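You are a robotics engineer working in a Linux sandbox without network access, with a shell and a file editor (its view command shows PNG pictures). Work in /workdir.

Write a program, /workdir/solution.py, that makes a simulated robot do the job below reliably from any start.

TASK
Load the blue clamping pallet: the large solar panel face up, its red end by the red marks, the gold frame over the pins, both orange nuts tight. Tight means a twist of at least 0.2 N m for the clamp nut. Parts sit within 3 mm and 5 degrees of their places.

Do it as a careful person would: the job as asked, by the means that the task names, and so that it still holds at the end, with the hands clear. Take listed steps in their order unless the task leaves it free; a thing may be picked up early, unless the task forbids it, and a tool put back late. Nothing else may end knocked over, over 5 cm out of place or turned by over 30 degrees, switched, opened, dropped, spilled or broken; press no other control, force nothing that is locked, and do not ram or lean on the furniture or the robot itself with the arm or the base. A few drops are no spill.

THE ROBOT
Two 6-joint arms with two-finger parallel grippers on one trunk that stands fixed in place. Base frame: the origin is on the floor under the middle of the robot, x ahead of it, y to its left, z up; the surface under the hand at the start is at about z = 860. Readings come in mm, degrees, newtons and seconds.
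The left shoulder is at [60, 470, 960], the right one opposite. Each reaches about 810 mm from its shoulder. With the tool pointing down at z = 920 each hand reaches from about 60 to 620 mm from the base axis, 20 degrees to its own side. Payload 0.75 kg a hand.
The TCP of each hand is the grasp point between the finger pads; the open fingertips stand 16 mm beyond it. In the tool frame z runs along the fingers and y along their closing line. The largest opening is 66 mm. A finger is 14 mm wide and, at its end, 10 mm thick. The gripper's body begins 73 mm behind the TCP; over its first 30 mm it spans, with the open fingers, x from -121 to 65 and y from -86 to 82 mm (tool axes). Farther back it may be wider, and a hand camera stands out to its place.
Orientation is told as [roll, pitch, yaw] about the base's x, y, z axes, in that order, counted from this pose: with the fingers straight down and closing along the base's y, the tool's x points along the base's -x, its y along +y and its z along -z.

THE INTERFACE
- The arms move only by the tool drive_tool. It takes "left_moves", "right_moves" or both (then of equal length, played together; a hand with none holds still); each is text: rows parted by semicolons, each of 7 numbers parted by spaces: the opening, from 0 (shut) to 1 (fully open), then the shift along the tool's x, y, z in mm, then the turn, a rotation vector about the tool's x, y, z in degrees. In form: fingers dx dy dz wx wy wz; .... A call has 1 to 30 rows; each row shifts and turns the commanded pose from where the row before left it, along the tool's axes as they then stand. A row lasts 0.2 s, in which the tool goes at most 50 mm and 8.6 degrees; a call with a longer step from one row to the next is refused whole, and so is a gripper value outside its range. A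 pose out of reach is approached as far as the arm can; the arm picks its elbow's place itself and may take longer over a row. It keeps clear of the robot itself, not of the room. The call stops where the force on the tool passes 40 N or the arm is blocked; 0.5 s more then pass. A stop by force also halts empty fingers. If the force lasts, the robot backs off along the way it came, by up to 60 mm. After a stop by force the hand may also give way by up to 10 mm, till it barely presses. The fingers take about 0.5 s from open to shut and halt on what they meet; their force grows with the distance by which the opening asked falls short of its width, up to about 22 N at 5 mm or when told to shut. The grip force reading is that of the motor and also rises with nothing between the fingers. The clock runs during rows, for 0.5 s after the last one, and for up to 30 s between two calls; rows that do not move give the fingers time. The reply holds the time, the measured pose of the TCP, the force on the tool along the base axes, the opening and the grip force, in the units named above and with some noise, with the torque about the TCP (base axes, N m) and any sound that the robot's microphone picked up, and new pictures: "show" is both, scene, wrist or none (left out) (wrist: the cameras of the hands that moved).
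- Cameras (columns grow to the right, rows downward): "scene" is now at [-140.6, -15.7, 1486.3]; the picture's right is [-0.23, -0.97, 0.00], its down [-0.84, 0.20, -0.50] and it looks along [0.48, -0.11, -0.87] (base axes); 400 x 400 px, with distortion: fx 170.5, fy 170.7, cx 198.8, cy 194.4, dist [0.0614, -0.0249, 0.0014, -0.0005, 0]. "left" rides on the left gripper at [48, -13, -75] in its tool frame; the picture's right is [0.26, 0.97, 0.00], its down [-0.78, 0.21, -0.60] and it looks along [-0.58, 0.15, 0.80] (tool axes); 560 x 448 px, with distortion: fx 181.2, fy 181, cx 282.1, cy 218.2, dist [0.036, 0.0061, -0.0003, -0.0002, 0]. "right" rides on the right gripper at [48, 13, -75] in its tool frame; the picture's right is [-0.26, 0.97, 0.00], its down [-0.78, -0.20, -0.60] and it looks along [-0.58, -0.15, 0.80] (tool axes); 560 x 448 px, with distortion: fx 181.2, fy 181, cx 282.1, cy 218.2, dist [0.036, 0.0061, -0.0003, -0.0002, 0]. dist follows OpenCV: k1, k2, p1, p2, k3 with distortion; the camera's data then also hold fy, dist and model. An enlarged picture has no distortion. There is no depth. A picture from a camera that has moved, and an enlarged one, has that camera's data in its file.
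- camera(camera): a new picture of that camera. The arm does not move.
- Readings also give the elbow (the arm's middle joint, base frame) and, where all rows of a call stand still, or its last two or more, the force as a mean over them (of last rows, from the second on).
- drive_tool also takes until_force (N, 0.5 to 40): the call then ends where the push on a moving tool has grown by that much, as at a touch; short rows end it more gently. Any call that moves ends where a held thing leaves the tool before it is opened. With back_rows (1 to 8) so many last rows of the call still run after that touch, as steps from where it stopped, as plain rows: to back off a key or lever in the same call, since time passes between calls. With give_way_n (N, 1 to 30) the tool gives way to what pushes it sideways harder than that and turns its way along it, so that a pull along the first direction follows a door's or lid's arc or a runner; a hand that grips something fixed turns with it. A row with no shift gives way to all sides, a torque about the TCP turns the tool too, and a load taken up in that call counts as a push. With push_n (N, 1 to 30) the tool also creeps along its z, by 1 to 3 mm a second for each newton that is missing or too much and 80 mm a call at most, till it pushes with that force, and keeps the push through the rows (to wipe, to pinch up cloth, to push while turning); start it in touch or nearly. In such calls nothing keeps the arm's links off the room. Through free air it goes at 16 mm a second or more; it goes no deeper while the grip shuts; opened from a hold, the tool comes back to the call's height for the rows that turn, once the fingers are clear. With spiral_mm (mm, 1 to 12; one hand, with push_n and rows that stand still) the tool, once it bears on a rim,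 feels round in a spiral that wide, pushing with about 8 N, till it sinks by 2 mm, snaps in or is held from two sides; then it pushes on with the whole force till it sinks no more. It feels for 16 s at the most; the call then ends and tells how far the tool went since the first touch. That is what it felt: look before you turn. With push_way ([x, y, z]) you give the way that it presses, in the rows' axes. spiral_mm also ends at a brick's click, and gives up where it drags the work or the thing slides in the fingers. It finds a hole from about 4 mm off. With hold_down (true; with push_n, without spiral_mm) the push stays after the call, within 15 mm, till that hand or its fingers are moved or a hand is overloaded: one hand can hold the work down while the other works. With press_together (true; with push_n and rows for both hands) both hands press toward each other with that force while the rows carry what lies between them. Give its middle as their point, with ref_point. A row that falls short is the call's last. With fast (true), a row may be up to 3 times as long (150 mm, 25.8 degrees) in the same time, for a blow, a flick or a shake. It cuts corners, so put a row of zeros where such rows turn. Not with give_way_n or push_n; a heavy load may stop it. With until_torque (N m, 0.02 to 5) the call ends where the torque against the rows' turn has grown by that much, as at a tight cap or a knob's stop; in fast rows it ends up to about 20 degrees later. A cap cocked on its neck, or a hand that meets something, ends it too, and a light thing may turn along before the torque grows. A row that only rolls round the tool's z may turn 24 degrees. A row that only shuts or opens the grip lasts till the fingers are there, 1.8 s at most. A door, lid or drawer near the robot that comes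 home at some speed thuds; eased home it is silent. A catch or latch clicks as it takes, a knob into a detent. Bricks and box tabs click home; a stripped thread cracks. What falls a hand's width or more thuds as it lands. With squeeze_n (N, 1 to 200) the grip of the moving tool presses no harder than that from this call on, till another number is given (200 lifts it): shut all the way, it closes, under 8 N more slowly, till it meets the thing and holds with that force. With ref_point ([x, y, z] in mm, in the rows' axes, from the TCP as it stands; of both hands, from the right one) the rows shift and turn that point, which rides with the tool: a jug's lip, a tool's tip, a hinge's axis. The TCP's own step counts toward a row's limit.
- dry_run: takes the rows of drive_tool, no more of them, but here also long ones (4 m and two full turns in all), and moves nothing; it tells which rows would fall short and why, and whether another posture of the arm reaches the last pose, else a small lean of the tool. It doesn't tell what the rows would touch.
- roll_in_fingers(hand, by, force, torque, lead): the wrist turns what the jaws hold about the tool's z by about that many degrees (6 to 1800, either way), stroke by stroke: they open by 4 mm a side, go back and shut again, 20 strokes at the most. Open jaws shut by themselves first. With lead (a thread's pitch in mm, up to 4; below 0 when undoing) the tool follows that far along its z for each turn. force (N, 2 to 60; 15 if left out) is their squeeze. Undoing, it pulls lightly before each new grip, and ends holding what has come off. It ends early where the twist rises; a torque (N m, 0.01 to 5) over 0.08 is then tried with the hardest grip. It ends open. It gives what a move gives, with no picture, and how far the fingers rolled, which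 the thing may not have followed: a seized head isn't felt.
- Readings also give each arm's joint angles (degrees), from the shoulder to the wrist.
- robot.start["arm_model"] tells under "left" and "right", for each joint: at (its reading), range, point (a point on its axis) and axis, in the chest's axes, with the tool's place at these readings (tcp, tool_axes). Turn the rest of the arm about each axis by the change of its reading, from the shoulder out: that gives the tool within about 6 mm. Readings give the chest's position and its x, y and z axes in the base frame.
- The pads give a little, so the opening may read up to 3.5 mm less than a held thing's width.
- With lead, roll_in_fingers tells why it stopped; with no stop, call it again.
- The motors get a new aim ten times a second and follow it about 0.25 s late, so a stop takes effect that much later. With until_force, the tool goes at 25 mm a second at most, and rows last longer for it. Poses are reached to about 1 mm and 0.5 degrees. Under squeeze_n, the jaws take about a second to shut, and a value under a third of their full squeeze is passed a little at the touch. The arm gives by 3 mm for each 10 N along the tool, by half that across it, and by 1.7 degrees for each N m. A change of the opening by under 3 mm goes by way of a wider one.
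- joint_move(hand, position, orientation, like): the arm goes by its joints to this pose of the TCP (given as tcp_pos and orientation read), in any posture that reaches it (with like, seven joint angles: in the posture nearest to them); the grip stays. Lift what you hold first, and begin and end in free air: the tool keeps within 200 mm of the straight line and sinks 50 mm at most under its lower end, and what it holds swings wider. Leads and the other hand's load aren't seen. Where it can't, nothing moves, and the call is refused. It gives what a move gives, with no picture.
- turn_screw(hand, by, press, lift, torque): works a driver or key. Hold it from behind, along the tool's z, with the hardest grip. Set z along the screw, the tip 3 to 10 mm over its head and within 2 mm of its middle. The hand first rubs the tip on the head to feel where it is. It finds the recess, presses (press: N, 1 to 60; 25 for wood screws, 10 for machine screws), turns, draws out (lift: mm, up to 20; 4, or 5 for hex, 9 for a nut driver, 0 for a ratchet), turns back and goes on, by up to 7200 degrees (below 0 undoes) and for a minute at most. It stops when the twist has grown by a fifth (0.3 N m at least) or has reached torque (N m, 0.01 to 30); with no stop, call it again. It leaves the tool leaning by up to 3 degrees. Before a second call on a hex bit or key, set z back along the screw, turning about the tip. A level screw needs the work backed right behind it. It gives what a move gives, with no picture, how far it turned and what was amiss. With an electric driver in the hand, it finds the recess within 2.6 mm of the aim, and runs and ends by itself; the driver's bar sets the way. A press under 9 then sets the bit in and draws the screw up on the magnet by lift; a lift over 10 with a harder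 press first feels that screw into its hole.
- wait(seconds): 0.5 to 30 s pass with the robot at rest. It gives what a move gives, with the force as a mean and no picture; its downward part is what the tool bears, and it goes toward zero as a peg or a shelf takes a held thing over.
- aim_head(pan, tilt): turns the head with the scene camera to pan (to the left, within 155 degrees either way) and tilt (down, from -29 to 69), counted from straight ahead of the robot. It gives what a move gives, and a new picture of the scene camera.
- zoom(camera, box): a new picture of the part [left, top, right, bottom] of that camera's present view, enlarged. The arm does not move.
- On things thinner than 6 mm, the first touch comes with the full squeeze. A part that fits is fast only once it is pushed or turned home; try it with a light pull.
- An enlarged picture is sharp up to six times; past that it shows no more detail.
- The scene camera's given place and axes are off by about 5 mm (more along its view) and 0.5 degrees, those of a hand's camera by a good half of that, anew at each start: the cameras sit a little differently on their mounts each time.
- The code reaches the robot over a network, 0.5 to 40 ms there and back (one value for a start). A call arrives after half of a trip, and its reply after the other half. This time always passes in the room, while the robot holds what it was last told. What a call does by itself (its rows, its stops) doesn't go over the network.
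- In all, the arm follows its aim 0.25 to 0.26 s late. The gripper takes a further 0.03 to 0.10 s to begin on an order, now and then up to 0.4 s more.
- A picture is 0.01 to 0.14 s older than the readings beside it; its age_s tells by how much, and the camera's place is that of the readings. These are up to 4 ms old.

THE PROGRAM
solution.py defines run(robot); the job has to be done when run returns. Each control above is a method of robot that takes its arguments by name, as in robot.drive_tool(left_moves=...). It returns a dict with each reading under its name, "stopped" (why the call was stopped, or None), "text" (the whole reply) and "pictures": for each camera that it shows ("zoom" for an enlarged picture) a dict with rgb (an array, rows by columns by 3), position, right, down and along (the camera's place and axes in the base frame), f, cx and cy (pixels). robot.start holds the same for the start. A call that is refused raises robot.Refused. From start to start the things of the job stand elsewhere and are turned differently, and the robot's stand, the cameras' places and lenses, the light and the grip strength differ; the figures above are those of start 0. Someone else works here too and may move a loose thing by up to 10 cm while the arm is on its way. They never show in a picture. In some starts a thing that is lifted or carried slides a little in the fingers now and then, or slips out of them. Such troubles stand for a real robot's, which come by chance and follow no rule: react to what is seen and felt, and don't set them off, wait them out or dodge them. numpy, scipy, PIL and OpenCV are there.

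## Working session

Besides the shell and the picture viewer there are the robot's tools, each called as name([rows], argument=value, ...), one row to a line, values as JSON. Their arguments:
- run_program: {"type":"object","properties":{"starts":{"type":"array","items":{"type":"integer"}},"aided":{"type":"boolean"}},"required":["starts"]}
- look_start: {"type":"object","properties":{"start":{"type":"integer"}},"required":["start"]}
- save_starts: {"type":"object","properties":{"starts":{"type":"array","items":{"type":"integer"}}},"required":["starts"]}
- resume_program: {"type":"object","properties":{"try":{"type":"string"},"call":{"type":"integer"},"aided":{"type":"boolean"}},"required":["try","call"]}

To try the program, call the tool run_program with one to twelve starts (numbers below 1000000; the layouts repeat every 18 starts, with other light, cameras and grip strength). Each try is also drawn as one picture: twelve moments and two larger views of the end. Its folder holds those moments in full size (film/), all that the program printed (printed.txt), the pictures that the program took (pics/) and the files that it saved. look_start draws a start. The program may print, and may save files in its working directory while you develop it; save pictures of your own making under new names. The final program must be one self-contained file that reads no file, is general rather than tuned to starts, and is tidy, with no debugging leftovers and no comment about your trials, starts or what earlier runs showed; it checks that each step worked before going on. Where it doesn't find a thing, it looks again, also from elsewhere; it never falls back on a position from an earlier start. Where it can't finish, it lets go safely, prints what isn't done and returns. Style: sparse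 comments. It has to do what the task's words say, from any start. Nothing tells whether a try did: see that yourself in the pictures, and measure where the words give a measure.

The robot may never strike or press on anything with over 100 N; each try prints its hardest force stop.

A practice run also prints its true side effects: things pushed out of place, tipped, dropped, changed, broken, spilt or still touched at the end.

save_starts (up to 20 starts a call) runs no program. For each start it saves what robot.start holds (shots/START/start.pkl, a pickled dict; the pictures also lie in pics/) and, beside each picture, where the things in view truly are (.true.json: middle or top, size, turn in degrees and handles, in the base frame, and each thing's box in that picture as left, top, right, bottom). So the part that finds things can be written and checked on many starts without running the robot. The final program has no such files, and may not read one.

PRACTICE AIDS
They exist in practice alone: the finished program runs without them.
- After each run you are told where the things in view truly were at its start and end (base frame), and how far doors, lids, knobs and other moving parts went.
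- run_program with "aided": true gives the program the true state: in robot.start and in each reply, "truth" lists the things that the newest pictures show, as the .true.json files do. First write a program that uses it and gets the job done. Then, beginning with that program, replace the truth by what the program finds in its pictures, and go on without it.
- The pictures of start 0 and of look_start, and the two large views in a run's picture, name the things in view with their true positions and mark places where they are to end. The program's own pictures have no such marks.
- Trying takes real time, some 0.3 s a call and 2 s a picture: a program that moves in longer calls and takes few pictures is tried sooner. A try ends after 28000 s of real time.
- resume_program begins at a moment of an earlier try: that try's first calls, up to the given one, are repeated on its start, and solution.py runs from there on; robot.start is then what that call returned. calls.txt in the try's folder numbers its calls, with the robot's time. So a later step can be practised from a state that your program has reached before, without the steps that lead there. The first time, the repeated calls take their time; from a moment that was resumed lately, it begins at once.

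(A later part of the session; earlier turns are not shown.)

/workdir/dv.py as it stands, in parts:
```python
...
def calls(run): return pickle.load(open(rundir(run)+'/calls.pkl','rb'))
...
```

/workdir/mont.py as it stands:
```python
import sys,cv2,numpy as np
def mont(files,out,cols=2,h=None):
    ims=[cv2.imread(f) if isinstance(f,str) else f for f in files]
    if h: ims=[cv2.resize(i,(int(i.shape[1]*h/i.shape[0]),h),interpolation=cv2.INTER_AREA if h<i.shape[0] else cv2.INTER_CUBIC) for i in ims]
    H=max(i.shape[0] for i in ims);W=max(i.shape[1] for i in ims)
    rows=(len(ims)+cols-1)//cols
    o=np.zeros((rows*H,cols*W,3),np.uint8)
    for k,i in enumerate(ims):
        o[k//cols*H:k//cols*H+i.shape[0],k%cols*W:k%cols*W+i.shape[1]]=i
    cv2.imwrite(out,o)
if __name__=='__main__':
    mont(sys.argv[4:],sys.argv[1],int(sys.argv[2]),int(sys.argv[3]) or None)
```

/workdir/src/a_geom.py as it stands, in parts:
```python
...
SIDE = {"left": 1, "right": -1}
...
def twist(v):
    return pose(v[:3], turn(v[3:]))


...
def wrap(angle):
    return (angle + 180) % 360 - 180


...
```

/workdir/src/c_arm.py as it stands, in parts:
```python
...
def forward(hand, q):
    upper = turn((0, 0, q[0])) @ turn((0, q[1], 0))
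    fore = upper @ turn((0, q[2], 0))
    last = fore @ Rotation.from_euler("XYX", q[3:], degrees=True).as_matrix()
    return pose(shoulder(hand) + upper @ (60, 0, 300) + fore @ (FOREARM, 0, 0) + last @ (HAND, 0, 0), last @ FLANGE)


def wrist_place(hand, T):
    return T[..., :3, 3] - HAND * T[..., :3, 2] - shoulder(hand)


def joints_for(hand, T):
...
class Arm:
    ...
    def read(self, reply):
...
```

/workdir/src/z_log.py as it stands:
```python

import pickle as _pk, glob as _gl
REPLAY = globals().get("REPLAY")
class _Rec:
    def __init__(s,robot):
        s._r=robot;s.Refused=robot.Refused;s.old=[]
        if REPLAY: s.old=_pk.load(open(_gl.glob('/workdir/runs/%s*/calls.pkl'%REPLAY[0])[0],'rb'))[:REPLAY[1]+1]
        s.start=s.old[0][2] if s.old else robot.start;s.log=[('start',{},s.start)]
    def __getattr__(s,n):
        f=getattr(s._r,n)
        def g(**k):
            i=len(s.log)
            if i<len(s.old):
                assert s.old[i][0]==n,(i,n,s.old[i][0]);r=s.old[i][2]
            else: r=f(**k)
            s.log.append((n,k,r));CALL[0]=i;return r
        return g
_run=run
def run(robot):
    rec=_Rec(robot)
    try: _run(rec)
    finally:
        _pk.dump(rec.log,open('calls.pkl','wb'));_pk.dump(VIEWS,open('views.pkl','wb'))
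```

```bash
cd /workdir && cat > jl.py <<'E'
exec(open('dv.py').read())
def jq(r,h):
    s=-SIDE[h];return np.array(r[h+"_joint angles"])[[0,1,3,4,5,6]]*(s,1,1,s,1,s)-(0,0,90,0,0,0)
def track(run):
    c=calls(run);aim={h:forward(h,jq(c[0][2],h)) for h in SIDE};q={h:jq(c[0][2],h) for h in SIDE};cq=dict(q);out=[]
    for i,(n,k,r) in enumerate(c):
        if n!='drive_tool': continue
        for h in SIDE:
            if h+'_moves' in k:
                for row in k[h+'_moves'].split(';'): aim[h]=aim[h]@twist(np.array(row.split(),float)[1:])
                q1=jq(r,h)
                if r['stopped']: aim[h]=forward(h,q1)
                c1=joints_for(h,aim[h]);c1=q1+wrap(c1-q1)
                out.append((i,h,q1,q1-q[h],c1-q1,c1-cq[h],np.array(r[h+'_ft_force']),r));q[h]=q1;cq[h]=c1
    return out
if __name__=='__main__':
    np.set_printoptions(formatter={'float':lambda x:'%5.1f'%x})
    for i,h,q,dq,e,dc,f,r in track(sys.argv[1]):
        if int(sys.argv[2])<=i<=int(sys.argv[3]): print(i,h[0],'dc',np.clip(dc,-9.9,9.9),'dq',np.clip(dq,-9.9,9.9),'e',e,'f',f)
E
python3 jl.py 020 16 70; python3 jl.py 020 109 128
```

```text
16 r dc [  1.9   9.9  -9.9  -0.1  -4.4   9.9] dq [  1.6   9.9  -9.0  -0.1  -4.8   9.9] e [  0.4   0.9  -1.0  -0.6   0.2   0.6] f [ -7.0  -6.0  -0.9]
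18 r dc [  0.2   1.4  -0.5  -0.1  -0.0   0.6] dq [  0.1   1.4  -0.8  -0.1  -0.1   0.6] e [  0.5   0.9  -0.7  -0.5   0.3   0.6] f [ -7.2  -6.3  -1.1]
19 r dc [  0.1   0.2   0.7   0.0  -0.6  -0.0] dq [  0.3   0.3   0.0   0.1  -0.5   0.3] e [  0.3   0.8   0.0  -0.6   0.2   0.2] f [ -1.7  -1.5   2.3]
20 r dc [ -0.2   0.0   0.8  -0.1  -0.3  -0.3] dq [  0.0   0.1   0.8   0.0  -0.3  -0.4] e [  0.0   0.8   0.0  -0.7   0.2   0.3] f [  2.0   1.5   3.6]
21 r dc [ -0.2   0.2   0.3  -0.1  -0.6   0.1] dq [ -0.3   0.3   0.1  -0.1  -0.2  -0.1] e [  0.1   0.6   0.3  -0.6  -0.2   0.5] f [  0.3   0.6   3.9]
22 r dc [  0.1  -0.0   0.4   0.0  -0.7   0.2] dq [  0.0   0.2   0.1   0.0  -0.4   0.0] e [  0.2   0.4   0.6  -0.6  -0.5   0.7] f [  1.6   1.3   5.1]
23 r dc [  0.1  -0.1   0.4   0.0  -0.5   0.2] dq [  0.0   0.0   0.9   0.1  -0.9   0.2] e [  0.3   0.3   0.1  -0.7  -0.1   0.6] f [  2.9   0.7   3.2]
25 r dc [  0.2   0.3   0.4  -0.3  -1.2   0.1] dq [  0.0   0.0   0.4  -0.1  -1.2   0.1] e [  0.5   0.7   0.2  -0.9  -0.0   0.6] f [  1.6  -0.3   4.7]
26 r dc [  0.2   0.4   0.2  -0.2  -0.2  -0.0] dq [  0.3   0.5   0.0  -0.3  -0.2   0.1] e [  0.5   0.6   0.3  -0.7  -0.1   0.5] f [  1.3   0.4   3.2]
27 r dc [ -0.1   0.1   0.4   0.1  -0.4  -0.1] dq [  0.1   0.1   0.5   0.0  -0.4   0.0] e [  0.3   0.6   0.2  -0.6  -0.1   0.4] f [  1.2   0.3   4.4]
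28 r dc [ -0.2   0.2   0.1   0.1  -0.4  -0.1] dq [  0.0   0.2   0.0   0.0  -0.2   0.0] e [  0.1   0.6   0.3  -0.4  -0.2   0.2] f [  1.2   1.3   4.5]
29 r dc [ -0.2   0.1   0.2   0.1  -0.3  -0.1] dq [  0.0   0.0   0.2   0.0  -0.5  -0.1] e [ -0.0   0.7   0.2  -0.3  -0.1   0.2] f [  0.6   0.4   4.4]
30 r dc [ -0.2   0.2   0.0   0.1  -0.0  -0.0] dq [ -0.2   0.0   0.2   0.3  -0.3   0.0] e [ -0.0   0.9   0.1  -0.4   0.2   0.2] f [  0.0   1.1   3.9]
31 r dc [  0.0   0.2  -0.1  -0.2   0.1  -0.0] dq [ -0.1   0.3   0.0   0.0   0.0   0.0] e [  0.1   0.8  -0.0  -0.6   0.3   0.1] f [ -0.5   1.3   3.6]
33 r dc [  0.1   0.5   0.5  -0.2  -1.1   0.0] dq [  0.0   0.6   0.2   0.0  -0.6  -0.4] e [  0.3   0.8   0.3  -0.8  -0.1   0.6] f [  1.5   1.2   4.5]
34 r dc [  0.1   0.2   0.6  -0.2  -1.0   0.4] dq [  0.0   0.3   0.5  -0.2  -0.8   0.1] e [  0.4   0.7   0.3  -0.8  -0.4   0.9] f [  1.8  -0.9   4.9]
35 r dc [  0.1   0.2   0.3   0.0  -0.8   0.3] dq [  0.2   0.3   0.2  -0.2  -0.6   0.9] e [  0.3   0.6   0.4  -0.6  -0.5   0.3] f [  1.7   0.3   3.9]
36 r dc [ -0.1   0.1   0.3   0.2  -0.5  -0.6] dq [  0.0   0.0   0.3   0.0  -0.8  -0.2] e [  0.2   0.7   0.4  -0.3  -0.2  -0.1] f [  1.3   0.7   3.8]
37 r dc [ -0.1   0.2   0.0   0.2   0.1  -0.4] dq [  0.1   0.4   0.1   0.2   0.0  -0.6] e [  0.1   0.5   0.3  -0.3  -0.1   0.1] f [ -4.1  -2.1   2.2]
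38 r dc [ -0.2   0.1   0.2   0.0  -0.4   0.2] dq [  0.0   0.0   0.3   0.0  -0.4   0.0] e [ -0.1   0.5   0.2  -0.3  -0.1   0.3] f [  2.1   2.5   3.3]
39 r dc [  0.0  -0.2  -0.2   0.0   0.4  -0.0] dq [ -0.1   0.0  -0.2   0.0   1.0  -0.1] e [ -0.0   0.3   0.2  -0.3  -0.7   0.4] f [ -5.5  -2.3  -2.7]
40 r dc [  0.0   0.0   0.0   0.0   0.0  -0.0] dq [ -0.1   0.0  -0.1   0.3   0.0  -0.2] e [  0.1   0.3   0.3  -0.6  -0.7   0.6] f [ -3.2  -1.5   0.2]
42 r dc [ -0.1  -4.3  -5.1   0.6   9.4  -0.5] dq [ -0.1  -3.0  -4.7   0.0   9.0  -0.1] e [  0.1  -1.0  -0.0  -0.0  -0.2   0.2] f [  0.2   0.4  -7.2]
44 r dc [  9.9   9.9  -9.9  -0.3   9.9   9.2] dq [  9.9   9.9  -9.9  -0.5   9.9   9.2] e [  0.3  -0.4   2.4   0.2  -1.8   0.2] f [-11.9 -16.6  -4.1]
46 r dc [  0.7  -1.1   3.7  -0.3  -2.8   0.9] dq [  0.7  -0.1   3.7   0.0  -3.1   0.7] e [  0.4  -1.4   2.4  -0.1  -1.6   0.4] f [  7.8  11.3   2.4]
47 r dc [  0.0  -0.9   3.2  -0.3  -3.0   0.2] dq [  0.0   0.0   3.0   0.0  -2.6   0.0] e [  0.4  -2.3   2.5  -0.4  -1.9   0.6] f [ 11.5  16.8   1.0]
48 r dc [  0.0  -0.8   1.9  -0.3  -2.2   0.2] dq [  0.0  -0.6   2.1  -0.3  -2.5   0.6] e [  0.4  -2.5   2.3  -0.4  -1.7   0.3] f [ 13.2  18.1   1.0]
49 r dc [  0.0  -0.1   0.5   0.0  -0.5  -0.4] dq [  0.2  -0.1   0.6  -0.2  -0.5   0.0] e [  0.3  -2.5   2.2  -0.1  -1.6  -0.1] f [ 13.5  18.7   0.6]
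51 r dc [ -0.3   0.0   0.5   0.7  -0.7  -0.7] dq [  0.0  -0.2   0.9   0.3  -1.0  -0.5] e [ -0.0  -2.3   1.8   0.3  -1.3  -0.3] f [ 13.0  19.0   0.3]
52 r dc [ -0.3   0.3  -0.1   0.4   0.0  -0.1] dq [ -0.4   0.0   0.1   0.5   0.2  -0.3] e [  0.1  -2.0   1.6   0.2  -1.5  -0.1] f [ -3.0  -3.6  -5.2]
53 r dc [  0.1   0.3  -0.2  -0.1  -0.3   0.1] dq [  0.0  -0.1  -0.1  -0.1  -0.3   0.0] e [  0.2  -1.7   1.5   0.2  -1.5   0.0] f [  2.8   3.4  -2.6]
54 r dc [  0.1   0.3  -0.2  -0.0   0.2   0.2] dq [  0.0   0.0   0.0   0.1  -0.2  -0.1] e [  0.3  -1.3   1.3   0.1  -1.1   0.3] f [  0.4   0.8  -2.2]
55 r dc [  0.1   0.3  -0.2  -0.1   0.4   0.3] dq [  0.0   0.0  -0.1   0.0   0.2   0.1] e [  0.4  -1.0   1.2  -0.1  -0.9   0.4] f [ -1.2  -1.4  -2.1]
56 r dc [  0.1   0.3  -0.2  -0.1   0.3   0.2] dq [  0.1   0.0  -0.2  -0.1   0.7   0.6] e [  0.4  -0.6   1.3  -0.1  -1.3  -0.0] f [ -5.5 -10.3  -4.1]
57 r dc [ -0.0   0.3  -0.1  -0.0  -0.3  -0.5] dq [  0.0   0.0  -0.2   0.0   0.0  -0.2] e [  0.3  -0.3   1.4  -0.1  -1.6  -0.3] f [ -8.6 -12.7  -1.7]
58 r dc [ -0.0   0.3   0.0  -0.0  -0.2  -0.3] dq [  0.1   0.2  -0.5  -0.2  -0.1  -0.1] e [  0.2  -0.2   1.9   0.1  -1.7  -0.4] f [-10.6 -15.3  -1.8]
59 r dc [ -0.1   0.1   0.4   0.2   0.0  -0.2] dq [  0.0   0.0   0.5   0.2  -0.5  -0.4] e [  0.1  -0.1   1.9   0.1  -1.2  -0.2] f [ -4.6  -6.9  -0.3]
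60 r dc [ -0.1   0.2   0.2  -0.0   0.2   0.2] dq [  0.0   0.0   0.5   0.2   0.0  -0.1] e [  0.0   0.0   1.6  -0.1  -1.0   0.2] f [  2.7   5.0   3.0]
61 r dc [ -0.1   0.2  -0.1  -0.2  -0.1   0.4] dq [ -0.2   0.1   0.0  -0.1   0.1   0.1] e [  0.1   0.1   1.5  -0.2  -1.1   0.4] f [ -5.0  -6.6   0.9]
62 r dc [  0.1   0.1   0.0  -0.1  -0.3   0.3] dq [  0.0   0.2   0.0  -0.3  -0.1   0.4] e [  0.2   0.1   1.5  -0.0  -1.3   0.3] f [ -6.0  -8.8   0.7]
63 r dc [  0.1  -0.0   0.3   0.2  -0.5  -0.2] dq [  0.0   0.1   0.0  -0.1  -0.1   0.0] e [  0.3  -0.0   1.8   0.3  -1.7   0.1] f [ -8.6 -11.3  -1.6]
64 r dc [  0.1  -0.1   0.4   0.3  -0.6  -0.2] dq [  0.1   0.1   0.2   0.4  -0.8  -0.1] e [  0.3  -0.2   2.0   0.2  -1.5   0.0] f [  0.6   0.9   2.7]
66 r dc [ -0.1  -0.2   1.0   0.3  -0.8  -0.3] dq [  0.0   0.0   0.9   0.0  -0.8  -0.1] e [  0.2  -0.4   2.1   0.4  -1.5  -0.2] f [  3.7   5.1   3.1]
67 r dc [ -0.1  -0.1   0.5   0.3  -0.5  -0.2] dq [ -0.2  -0.2   0.3   0.5  -0.4  -0.3] e [  0.3  -0.3   2.2   0.2  -1.6  -0.1] f [  6.9  11.1  11.2]
68 r dc [  0.1   0.1   0.2  -0.2  -0.1   0.1] dq [  0.0   0.0   0.1   0.0  -0.1   0.0] e [  0.4  -0.2   2.3  -0.1  -1.6   0.0] f [  4.5   5.7   8.3]
69 r dc [  0.1   0.1   0.1  -0.2  -0.0   0.1] dq [  0.0  -0.2   0.2   0.0  -0.2   0.0] e [  0.5   0.1   2.2  -0.3  -1.5   0.1] f [  8.9  12.6  13.0]
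109 l dc [ -9.9   9.9  -9.9   9.5  -3.7  -9.9] dq [ -9.9   9.9  -9.9   9.7  -3.7  -9.9] e [ -0.0   0.2  -0.6  -0.2   0.4  -0.3] f [-11.2  17.9  -4.9]
111 l dc [ -0.7   1.0  -1.5  -0.7   0.5  -0.5] dq [ -0.6   0.9  -1.5  -0.5   0.6  -0.7] e [ -0.1   0.3  -0.6  -0.4   0.2  -0.0] f [-11.1  19.5  -4.9]
112 l dc [ -0.1   0.1   0.2  -0.2  -0.3   0.2] dq [ -0.1   0.3  -0.3   0.0   0.1  -0.1] e [ -0.0   0.1  -0.1  -0.6  -0.1   0.3] f [ -8.4  16.1  -2.9]
113 l dc [  0.0  -0.2   0.7  -0.2  -0.6   0.3] dq [  0.0   0.0   0.0  -0.1  -0.1   0.1] e [  0.0  -0.1   0.5  -0.6  -0.6   0.5] f [ -3.3   6.7   0.6]
114 l dc [  0.0  -0.2   0.6  -0.1  -0.4   0.2] dq [ -0.1   0.3  -0.1  -0.5   0.1   0.4] e [  0.1  -0.6   1.3  -0.2  -1.1   0.3] f [ -8.0  13.8  -2.5]
115 l dc [  0.1  -0.5   1.2   0.4  -1.0  -0.2] dq [  0.1  -0.1   1.2   0.2  -1.0   0.1] e [  0.2  -1.0   1.3  -0.0  -1.1   0.0] f [  4.1  -7.4   3.0]
117 l dc [  0.2  -0.9   1.9   0.1  -1.4  -0.3] dq [  0.0  -0.3   2.8   0.4  -2.2  -0.4] e [  0.4  -1.5   0.4  -0.3  -0.4   0.1] f [  7.8 -14.8   1.1]
119 l dc [  0.6   2.9  -4.6  -1.7   3.5   0.6] dq [  0.7   0.8  -3.2  -1.6   2.9   0.4] e [  0.3   0.6  -1.0  -0.4   0.3   0.3] f [-10.5  17.7  -3.8]
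120 l dc [ -0.1   2.2  -2.7  -0.1   1.8   0.2] dq [  0.0   2.5  -3.2  -0.4   2.2   0.2] e [  0.2   0.3  -0.5  -0.1  -0.1   0.3] f [-13.2  20.0  -4.5]
121 l dc [ -0.1  -0.4   1.8   0.3  -1.6   0.0] dq [  0.0  -0.1   0.4   0.1  -0.8   0.1] e [  0.2  -0.0   0.8   0.0  -0.9   0.2] f [  0.9  -2.3   4.2]
122 l dc [ -0.1  -0.2   1.4   0.2  -0.8  -0.1] dq [  0.0  -0.1   1.7   0.4  -1.4  -0.1] e [  0.1  -0.2   0.5  -0.2  -0.3   0.3] f [  3.2  -5.5   2.3]
123 l dc [ -0.1  -0.1   0.7  -0.2  -0.4  -0.0] dq [  0.0  -0.1   0.6   0.0  -0.5   0.0] e [  0.0  -0.2   0.6  -0.4  -0.3   0.2] f [  5.0  -8.3   7.4]
124 l dc [ -0.1  -0.0   0.3  -0.2  -0.2  -0.0] dq [  0.0   0.0   0.0   0.0   0.1  -0.1] e [ -0.0  -0.2   0.9  -0.6  -0.6   0.3] f [ -7.1  12.8  -1.7]
125 l dc [ -0.1  -0.0   0.3  -0.2  -0.3   0.1] dq [  0.0   0.0   0.1  -0.1  -0.2   0.0] e [ -0.1  -0.2   1.2  -0.7  -0.7   0.4] f [  6.3  -9.1  10.1]
127 l dc [ -0.0  -0.0  -0.3  -0.0   0.4   0.0] dq [  0.0   0.0   0.0   0.0   0.0   0.1] e [ -0.1  -0.3   0.8  -0.7  -0.3   0.3] f [ -1.1   2.6   3.7]
128 l dc [  0.0   0.0   0.0   0.0   0.0  -0.0] dq [  0.0   0.0   0.1  -0.5   0.0   0.2] e [ -0.1  -0.3   0.7  -0.2  -0.3   0.1] f [  2.8  -6.1   3.0]
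```

```bash
cd /workdir && python3 - <<'E'
exec(open('jl.py').read().split("if __name__")[0])
np.set_printoptions(formatter={'float':lambda x:'%5.1f'%x})
for i,h,q,dq,e,dc,f,r in track('020'):
    if i in (1,3,9,12,16,42,44,46,49,66,70,71,72,73,75,76,79,107,109,111,115,117,119,129):
        A=forward(h,q+e);M=forward(h,q)
        print(i,h[0],'q',q,'dq',np.sign(dq),'e',e,'stretch aim %.1f read %.1f'%(np.linalg.norm(wrist_place(h,A)),np.linalg.norm(wrist_place(h,M))),'tcp-fk',np.array(r[h+'_tcp_pos'])-M[:3,3])
c=calls('020');print(c[44][2]['text'][:900])
E
cat tmp/sim10.txt | cut -c1-260 | tail -n +10
```

```text
1 l q [ -6.5 -20.9  17.1  -0.6  94.8  13.5] dq [  1.0  -1.0   1.0  -1.0  -1.0   1.0] e [ -0.6  -1.2   0.5   0.6  -0.3  -0.6] stretch aim 404.3 read 406.3 tcp-fk [ -1.5   0.1  -0.9]
3 r q [  6.6 -22.0  17.8   0.7  94.5 -13.5] dq [ -1.0  -1.0   1.0   1.0  -1.0  -1.0] e [  0.5  -0.1  -0.2  -0.7  -0.0   0.6] stretch aim 404.3 read 403.5 tcp-fk [  0.7   1.0   0.3]
9 r q [ 54.2  23.7 -17.2   0.2  83.2   0.2] dq [  1.0   1.0  -1.0  -1.0  -1.0   1.0] e [  0.4   0.7  -0.6  -0.2   0.2  -0.2] stretch aim 522.4 read 520.8 tcp-fk [ -0.2  -0.6  -0.6]
12 r q [ 32.4  -3.5  21.4  -0.3  73.7  -0.4] dq [ -1.0  -1.0   1.0  -1.0  -1.0  -1.0] e [  0.1  -1.1   0.6  -0.6  -0.2   0.4] stretch aim 386.7 read 389.2 tcp-fk [ -0.2   0.2  -0.6]
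16 r q [ 34.0   8.9  12.4  -0.4  68.9  84.5] dq [  1.0   1.0  -1.0  -1.0  -1.0   1.0] e [  0.4   0.9  -1.0  -0.6   0.2   0.6] stretch aim 428.0 read 424.4 tcp-fk [ -1.3   1.1   0.4]
42 r q [ 34.2  10.9  11.4  -0.4  70.5  84.6] dq [ -1.0  -1.0  -1.0   0.0   1.0  -1.0] e [  0.1  -1.0  -0.0  -0.0  -0.2   0.2] stretch aim 428.2 read 428.1 tcp-fk [ -1.0  -0.1   0.6]
44 r q [ 54.6  45.1 -48.2  -0.9  94.8  93.8] dq [  1.0   1.0  -1.0  -1.0   1.0   1.0] e [  0.3  -0.4   2.4   0.2  -1.8   0.2] stretch aim 581.2 read 584.6 tcp-fk [  0.3  -0.1   1.6]
46 r q [ 55.3  45.0 -44.5  -0.9  91.7  94.5] dq [  1.0  -1.0   1.0   0.0  -1.0   1.0] e [  0.4  -1.4   2.4  -0.1  -1.6   0.4] stretch aim 575.4 read 579.2 tcp-fk [  0.4   0.1   0.4]
49 r q [ 55.5  44.3 -38.8  -1.4  86.1  95.1] dq [  1.0  -1.0   1.0  -1.0  -1.0   0.0] e [  0.3  -2.5   2.2  -0.1  -1.6  -0.1] stretch aim 565.6 read 569.6 tcp-fk [  0.1  -0.5  -0.9]
66 r q [ 55.2  44.7 -36.8  -0.6  83.4  94.4] dq [  0.0   0.0   1.0   0.0  -1.0  -1.0] e [  0.2  -0.4   2.1   0.4  -1.5  -0.2] stretch aim 561.9 read 565.9 tcp-fk [ -0.4   0.2   1.0]
71 r q [ 55.0  44.3 -36.3  -0.1  83.6  94.1] dq [  0.0   0.0  -1.0   0.0   1.0   0.0] e [  0.5  -0.4   1.2  -0.3  -0.8   0.1] stretch aim 562.7 read 565.0 tcp-fk [  1.1   0.5   0.7]
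72 r q [ 55.0  44.3 -36.1  -0.1  83.3  94.1] dq [  0.0   0.0   1.0   0.0  -1.0   0.0] e [  0.5  -0.4   1.0  -0.3  -0.5   0.1] stretch aim 562.7 read 564.6 tcp-fk [ -0.0  -0.2   0.0]
73 r q [ 55.0  44.4 -44.4  -0.2  92.3  94.1] dq [  0.0   1.0  -1.0  -1.0   1.0   0.0] e [ -0.0  -1.1   1.2   0.1  -0.9   0.1] stretch aim 577.2 read 579.0 tcp-fk [  0.6  -0.6  -0.2]
75 r q [  6.4 -21.4  16.6   0.0  96.0 -13.5] dq [ -1.0  -1.0   1.0   1.0   1.0  -1.0] e [  0.7  -0.7   1.1  -0.9  -0.6   0.6] stretch aim 404.1 read 408.3 tcp-fk [ -1.1   0.4   0.9]
76 l q [-57.3  31.9 -30.5   0.2  88.6  -0.3] dq [ -1.0   1.0  -1.0   1.0  -1.0  -1.0] e [ -0.2   0.5  -0.5  -0.2   0.0   0.3] stretch aim 554.2 read 553.2 tcp-fk [ -0.6   1.4   0.8]
79 l q [-42.9  24.9 -10.7  -2.0  86.9 151.8] dq [  1.0  -1.0   1.0  -1.0  -1.0   1.0] e [  0.2  -0.4   0.5  -0.0   0.2   0.5] stretch aim 500.9 read 502.4 tcp-fk [ -1.4   0.4   0.3]
107 l q [-42.5  27.5 -11.5  -2.7  87.9 149.3] dq [  1.0  -1.0  -1.0   1.0   1.0  -1.0] e [ -0.1  -1.8  -0.6   0.0   0.4  -0.1] stretch aim 506.5 read 504.7 tcp-fk [ -0.8  -0.4   1.0]
109 l q [-58.7  45.9 -47.2   7.0  84.2 -23.6] dq [ -1.0   1.0  -1.0   1.0  -1.0  -1.0] e [ -0.0   0.2  -0.6  -0.2   0.4  -0.3] stretch aim 584.0 read 583.2 tcp-fk [  0.3   0.7   0.6]
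111 l q [-59.3  46.8 -48.7   6.5  84.8 -24.3] dq [ -1.0   1.0  -1.0  -1.0   1.0  -1.0] e [ -0.1   0.3  -0.6  -0.4   0.2  -0.0] stretch aim 586.1 read 585.3 tcp-fk [  0.6   0.4   1.2]
115 l q [-59.4  47.3 -47.9   6.1  83.9 -23.8] dq [  1.0  -1.0   1.0   1.0  -1.0   1.0] e [  0.2  -1.0   1.3  -0.0  -1.1   0.0] stretch aim 582.3 read 584.2 tcp-fk [ -0.6  -0.7   0.1]
117 l q [-59.4  47.0 -45.1   6.5  81.7 -24.2] dq [  0.0  -1.0   1.0   1.0  -1.0  -1.0] e [  0.4  -1.5   0.4  -0.3  -0.4   0.1] stretch aim 579.5 read 580.1 tcp-fk [  0.6   0.7   1.1]
119 l q [-58.7  47.8 -48.3   4.9  84.6 -23.8] dq [  1.0   1.0  -1.0  -1.0   1.0   1.0] e [  0.3   0.6  -1.0  -0.4   0.3   0.3] stretch aim 586.1 read 584.8 tcp-fk [  0.3   0.8   0.9]
129 l q [-58.8  50.7 -56.4   4.6  91.4 -23.2] dq [ -1.0   1.0  -1.0   1.0   1.0   1.0] e [  0.1  -0.1  -0.4  -0.2   0.1   0.0] stretch aim 594.9 read 594.5 tcp-fk [ -0.7   0.6  -0.1]
clock: 44.3
left_tcp_pos: [300.8, 442.2, 1082.3]
left_orientation: [-0.7, 0.3, -19.8]
left_ft_force: [1.7, -0.1, -1.2]
left_wrist_torque: [-0.01, 0.01, -0.04]
left_width: 66.1
left_gripper_force: 0.0
left_joint angles: [6.1, -21.6, 0.0, 107.7, 0.6, 94.5, -13.9]
left_elbow: [5.2, 474.0, 1262.9]
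right_tcp_pos: [380.6, -24.8, 947.2]
right_orientation: [-1.5, -0.9, -39.3]
right_ft_force: [-11.9, -16.6, -4.1]
right_wrist_torque: [0.15, -0.14, 0.0]
right_width: 48.9
right_gripper_force: 32.9
right_joint angles: [54.6, 45.1, 0.0, 41.8, -0.9, 94.8, 93.8]
right_elbow: [209.7, -262.1, 1130.4]
right joints allow a turn about the tool's z of: [80.0, -260.0]
chest position: [0.2, 1.2, 960.4]
chest axes: [[1.0, 0.0, 0.0], [0.0, 1.0, 0.0], [0.0, 0.0, 1.0]]
head pan, tilt: [0.1, 50.0]
```

```bash
cd /workdir && ls && cat build.sh && wc -l src/* && cat tmp/sim10.txt
```

```text
__pycache__
ba.py
ba2.py
ba3.py
build.sh
dv.py
jl.py
kin.py
lag.py
lay.py
map.py
mont.py
pics
refine.py
runs
s2.py
s3.py
shots
show.py
sim.py
solution.py
src
start0
sv.py
sysid.py
t1.py
t2.py
t3.py
tab.py
tmp
#!/bin/bash
cd /workdir
case "$1" in
final) cat src/a_geom.py src/b_vision.py src/c_arm.py src/d_*.py | grep -v '# dev$' > solution.py;;
exp) cat src/a_geom.py src/b_vision.py src/c_arm.py src/dev_note.py $(ls src/d_*.py 2>/dev/null) src/exp.py src/z_log.py > solution.py;;
*) cat src/a_geom.py src/b_vision.py src/c_arm.py src/dev_note.py src/d_*.py src/z_log.py > solution.py;;
esac
python3 -m py_compile solution.py
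  100 src/a_geom.py
  295 src/b_vision.py
  238 src/c_arm.py
  150 src/d_1_scene.py
  102 src/d_2_plan.py
  343 src/d_3_job.py
   10 src/dev_note.py
   13 src/exp.py
   23 src/z_log.py
 1274 total
1 0 1 [moved pallet [385. 124. -90.]] | panel:r -8/10 ->388,-27,+20 | PANEL:l +8/-10 | TROUBLE the frame cannot be brought to the pallet
1 1 2 [moved pallet [413.  60. -93.]] | pallet:l -35/0 ->408,40,+0 | PANEL:r -27/30 | pallet:l -35/0 ->428,100,-15 | TROUBLE the frame cannot be brought to the pallet
1 2 2 [moved nut [520. 231. -63.]] | pallet:l -35/0 ->409,40,-15 | PANEL:r -27/30 | pallet:l -35/0 ->419,100,-15 | TROUBLE the frame cannot be brought to the pallet
1 5 1 [moved panel [ 394. -292.   95.]] | PANEL:r +8/30 | pallet:l -35/0 ->409,100,-15 | TROUBLE the frame cannot be brought to the pallet
1 6 2 [moved nut [376. 147. -48.]] | pallet:l -35/0 ->405,30,-15 | PANEL:r -27/30 | frame:r -55/36 ->525,100,-15 | TROUBLE the frame cannot be brought to the pallet
1 7 2 [moved frame [567.  10.  78.]] | pallet:l -35/0 ->408,40,-15 | PANEL:r -27/30 | pallet:l -35/0 ->428,110,-15 | TROUBLE the frame cannot be brought to the pallet
1 9 1 [moved pallet [442.  19. -89.]] | PANEL:r -27/30 | pallet:l -35/10 ->413,110,-15 | TROUBLE the frame cannot be brought to the pallet
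4 0 2 [moved nut [ 497.  306. -151.]] | PANEL:r +16/30 | pallet:r +35/36 ->499,50,-45 | pallet:l +35/20 ->489,80,-15 | FRAME:l +0/20 | pallet:l +35/0 ->509,160,+45 | NUT:l +0/0 | NUT:l +0/0 | pallet:l +35/36 ->549,20,-45 | TROUBLE the pallet cannot be brought back
4 8 2 PANEL:r +16/30 | pallet:r +35/36 ->497,50,-45 | pallet:l +35/20 ->487,90,-15 | FRAME:l +0/10 | pallet:l +35/0 ->497,160,+45 | TROUBLE the nut cannot be brought to the pallet
```

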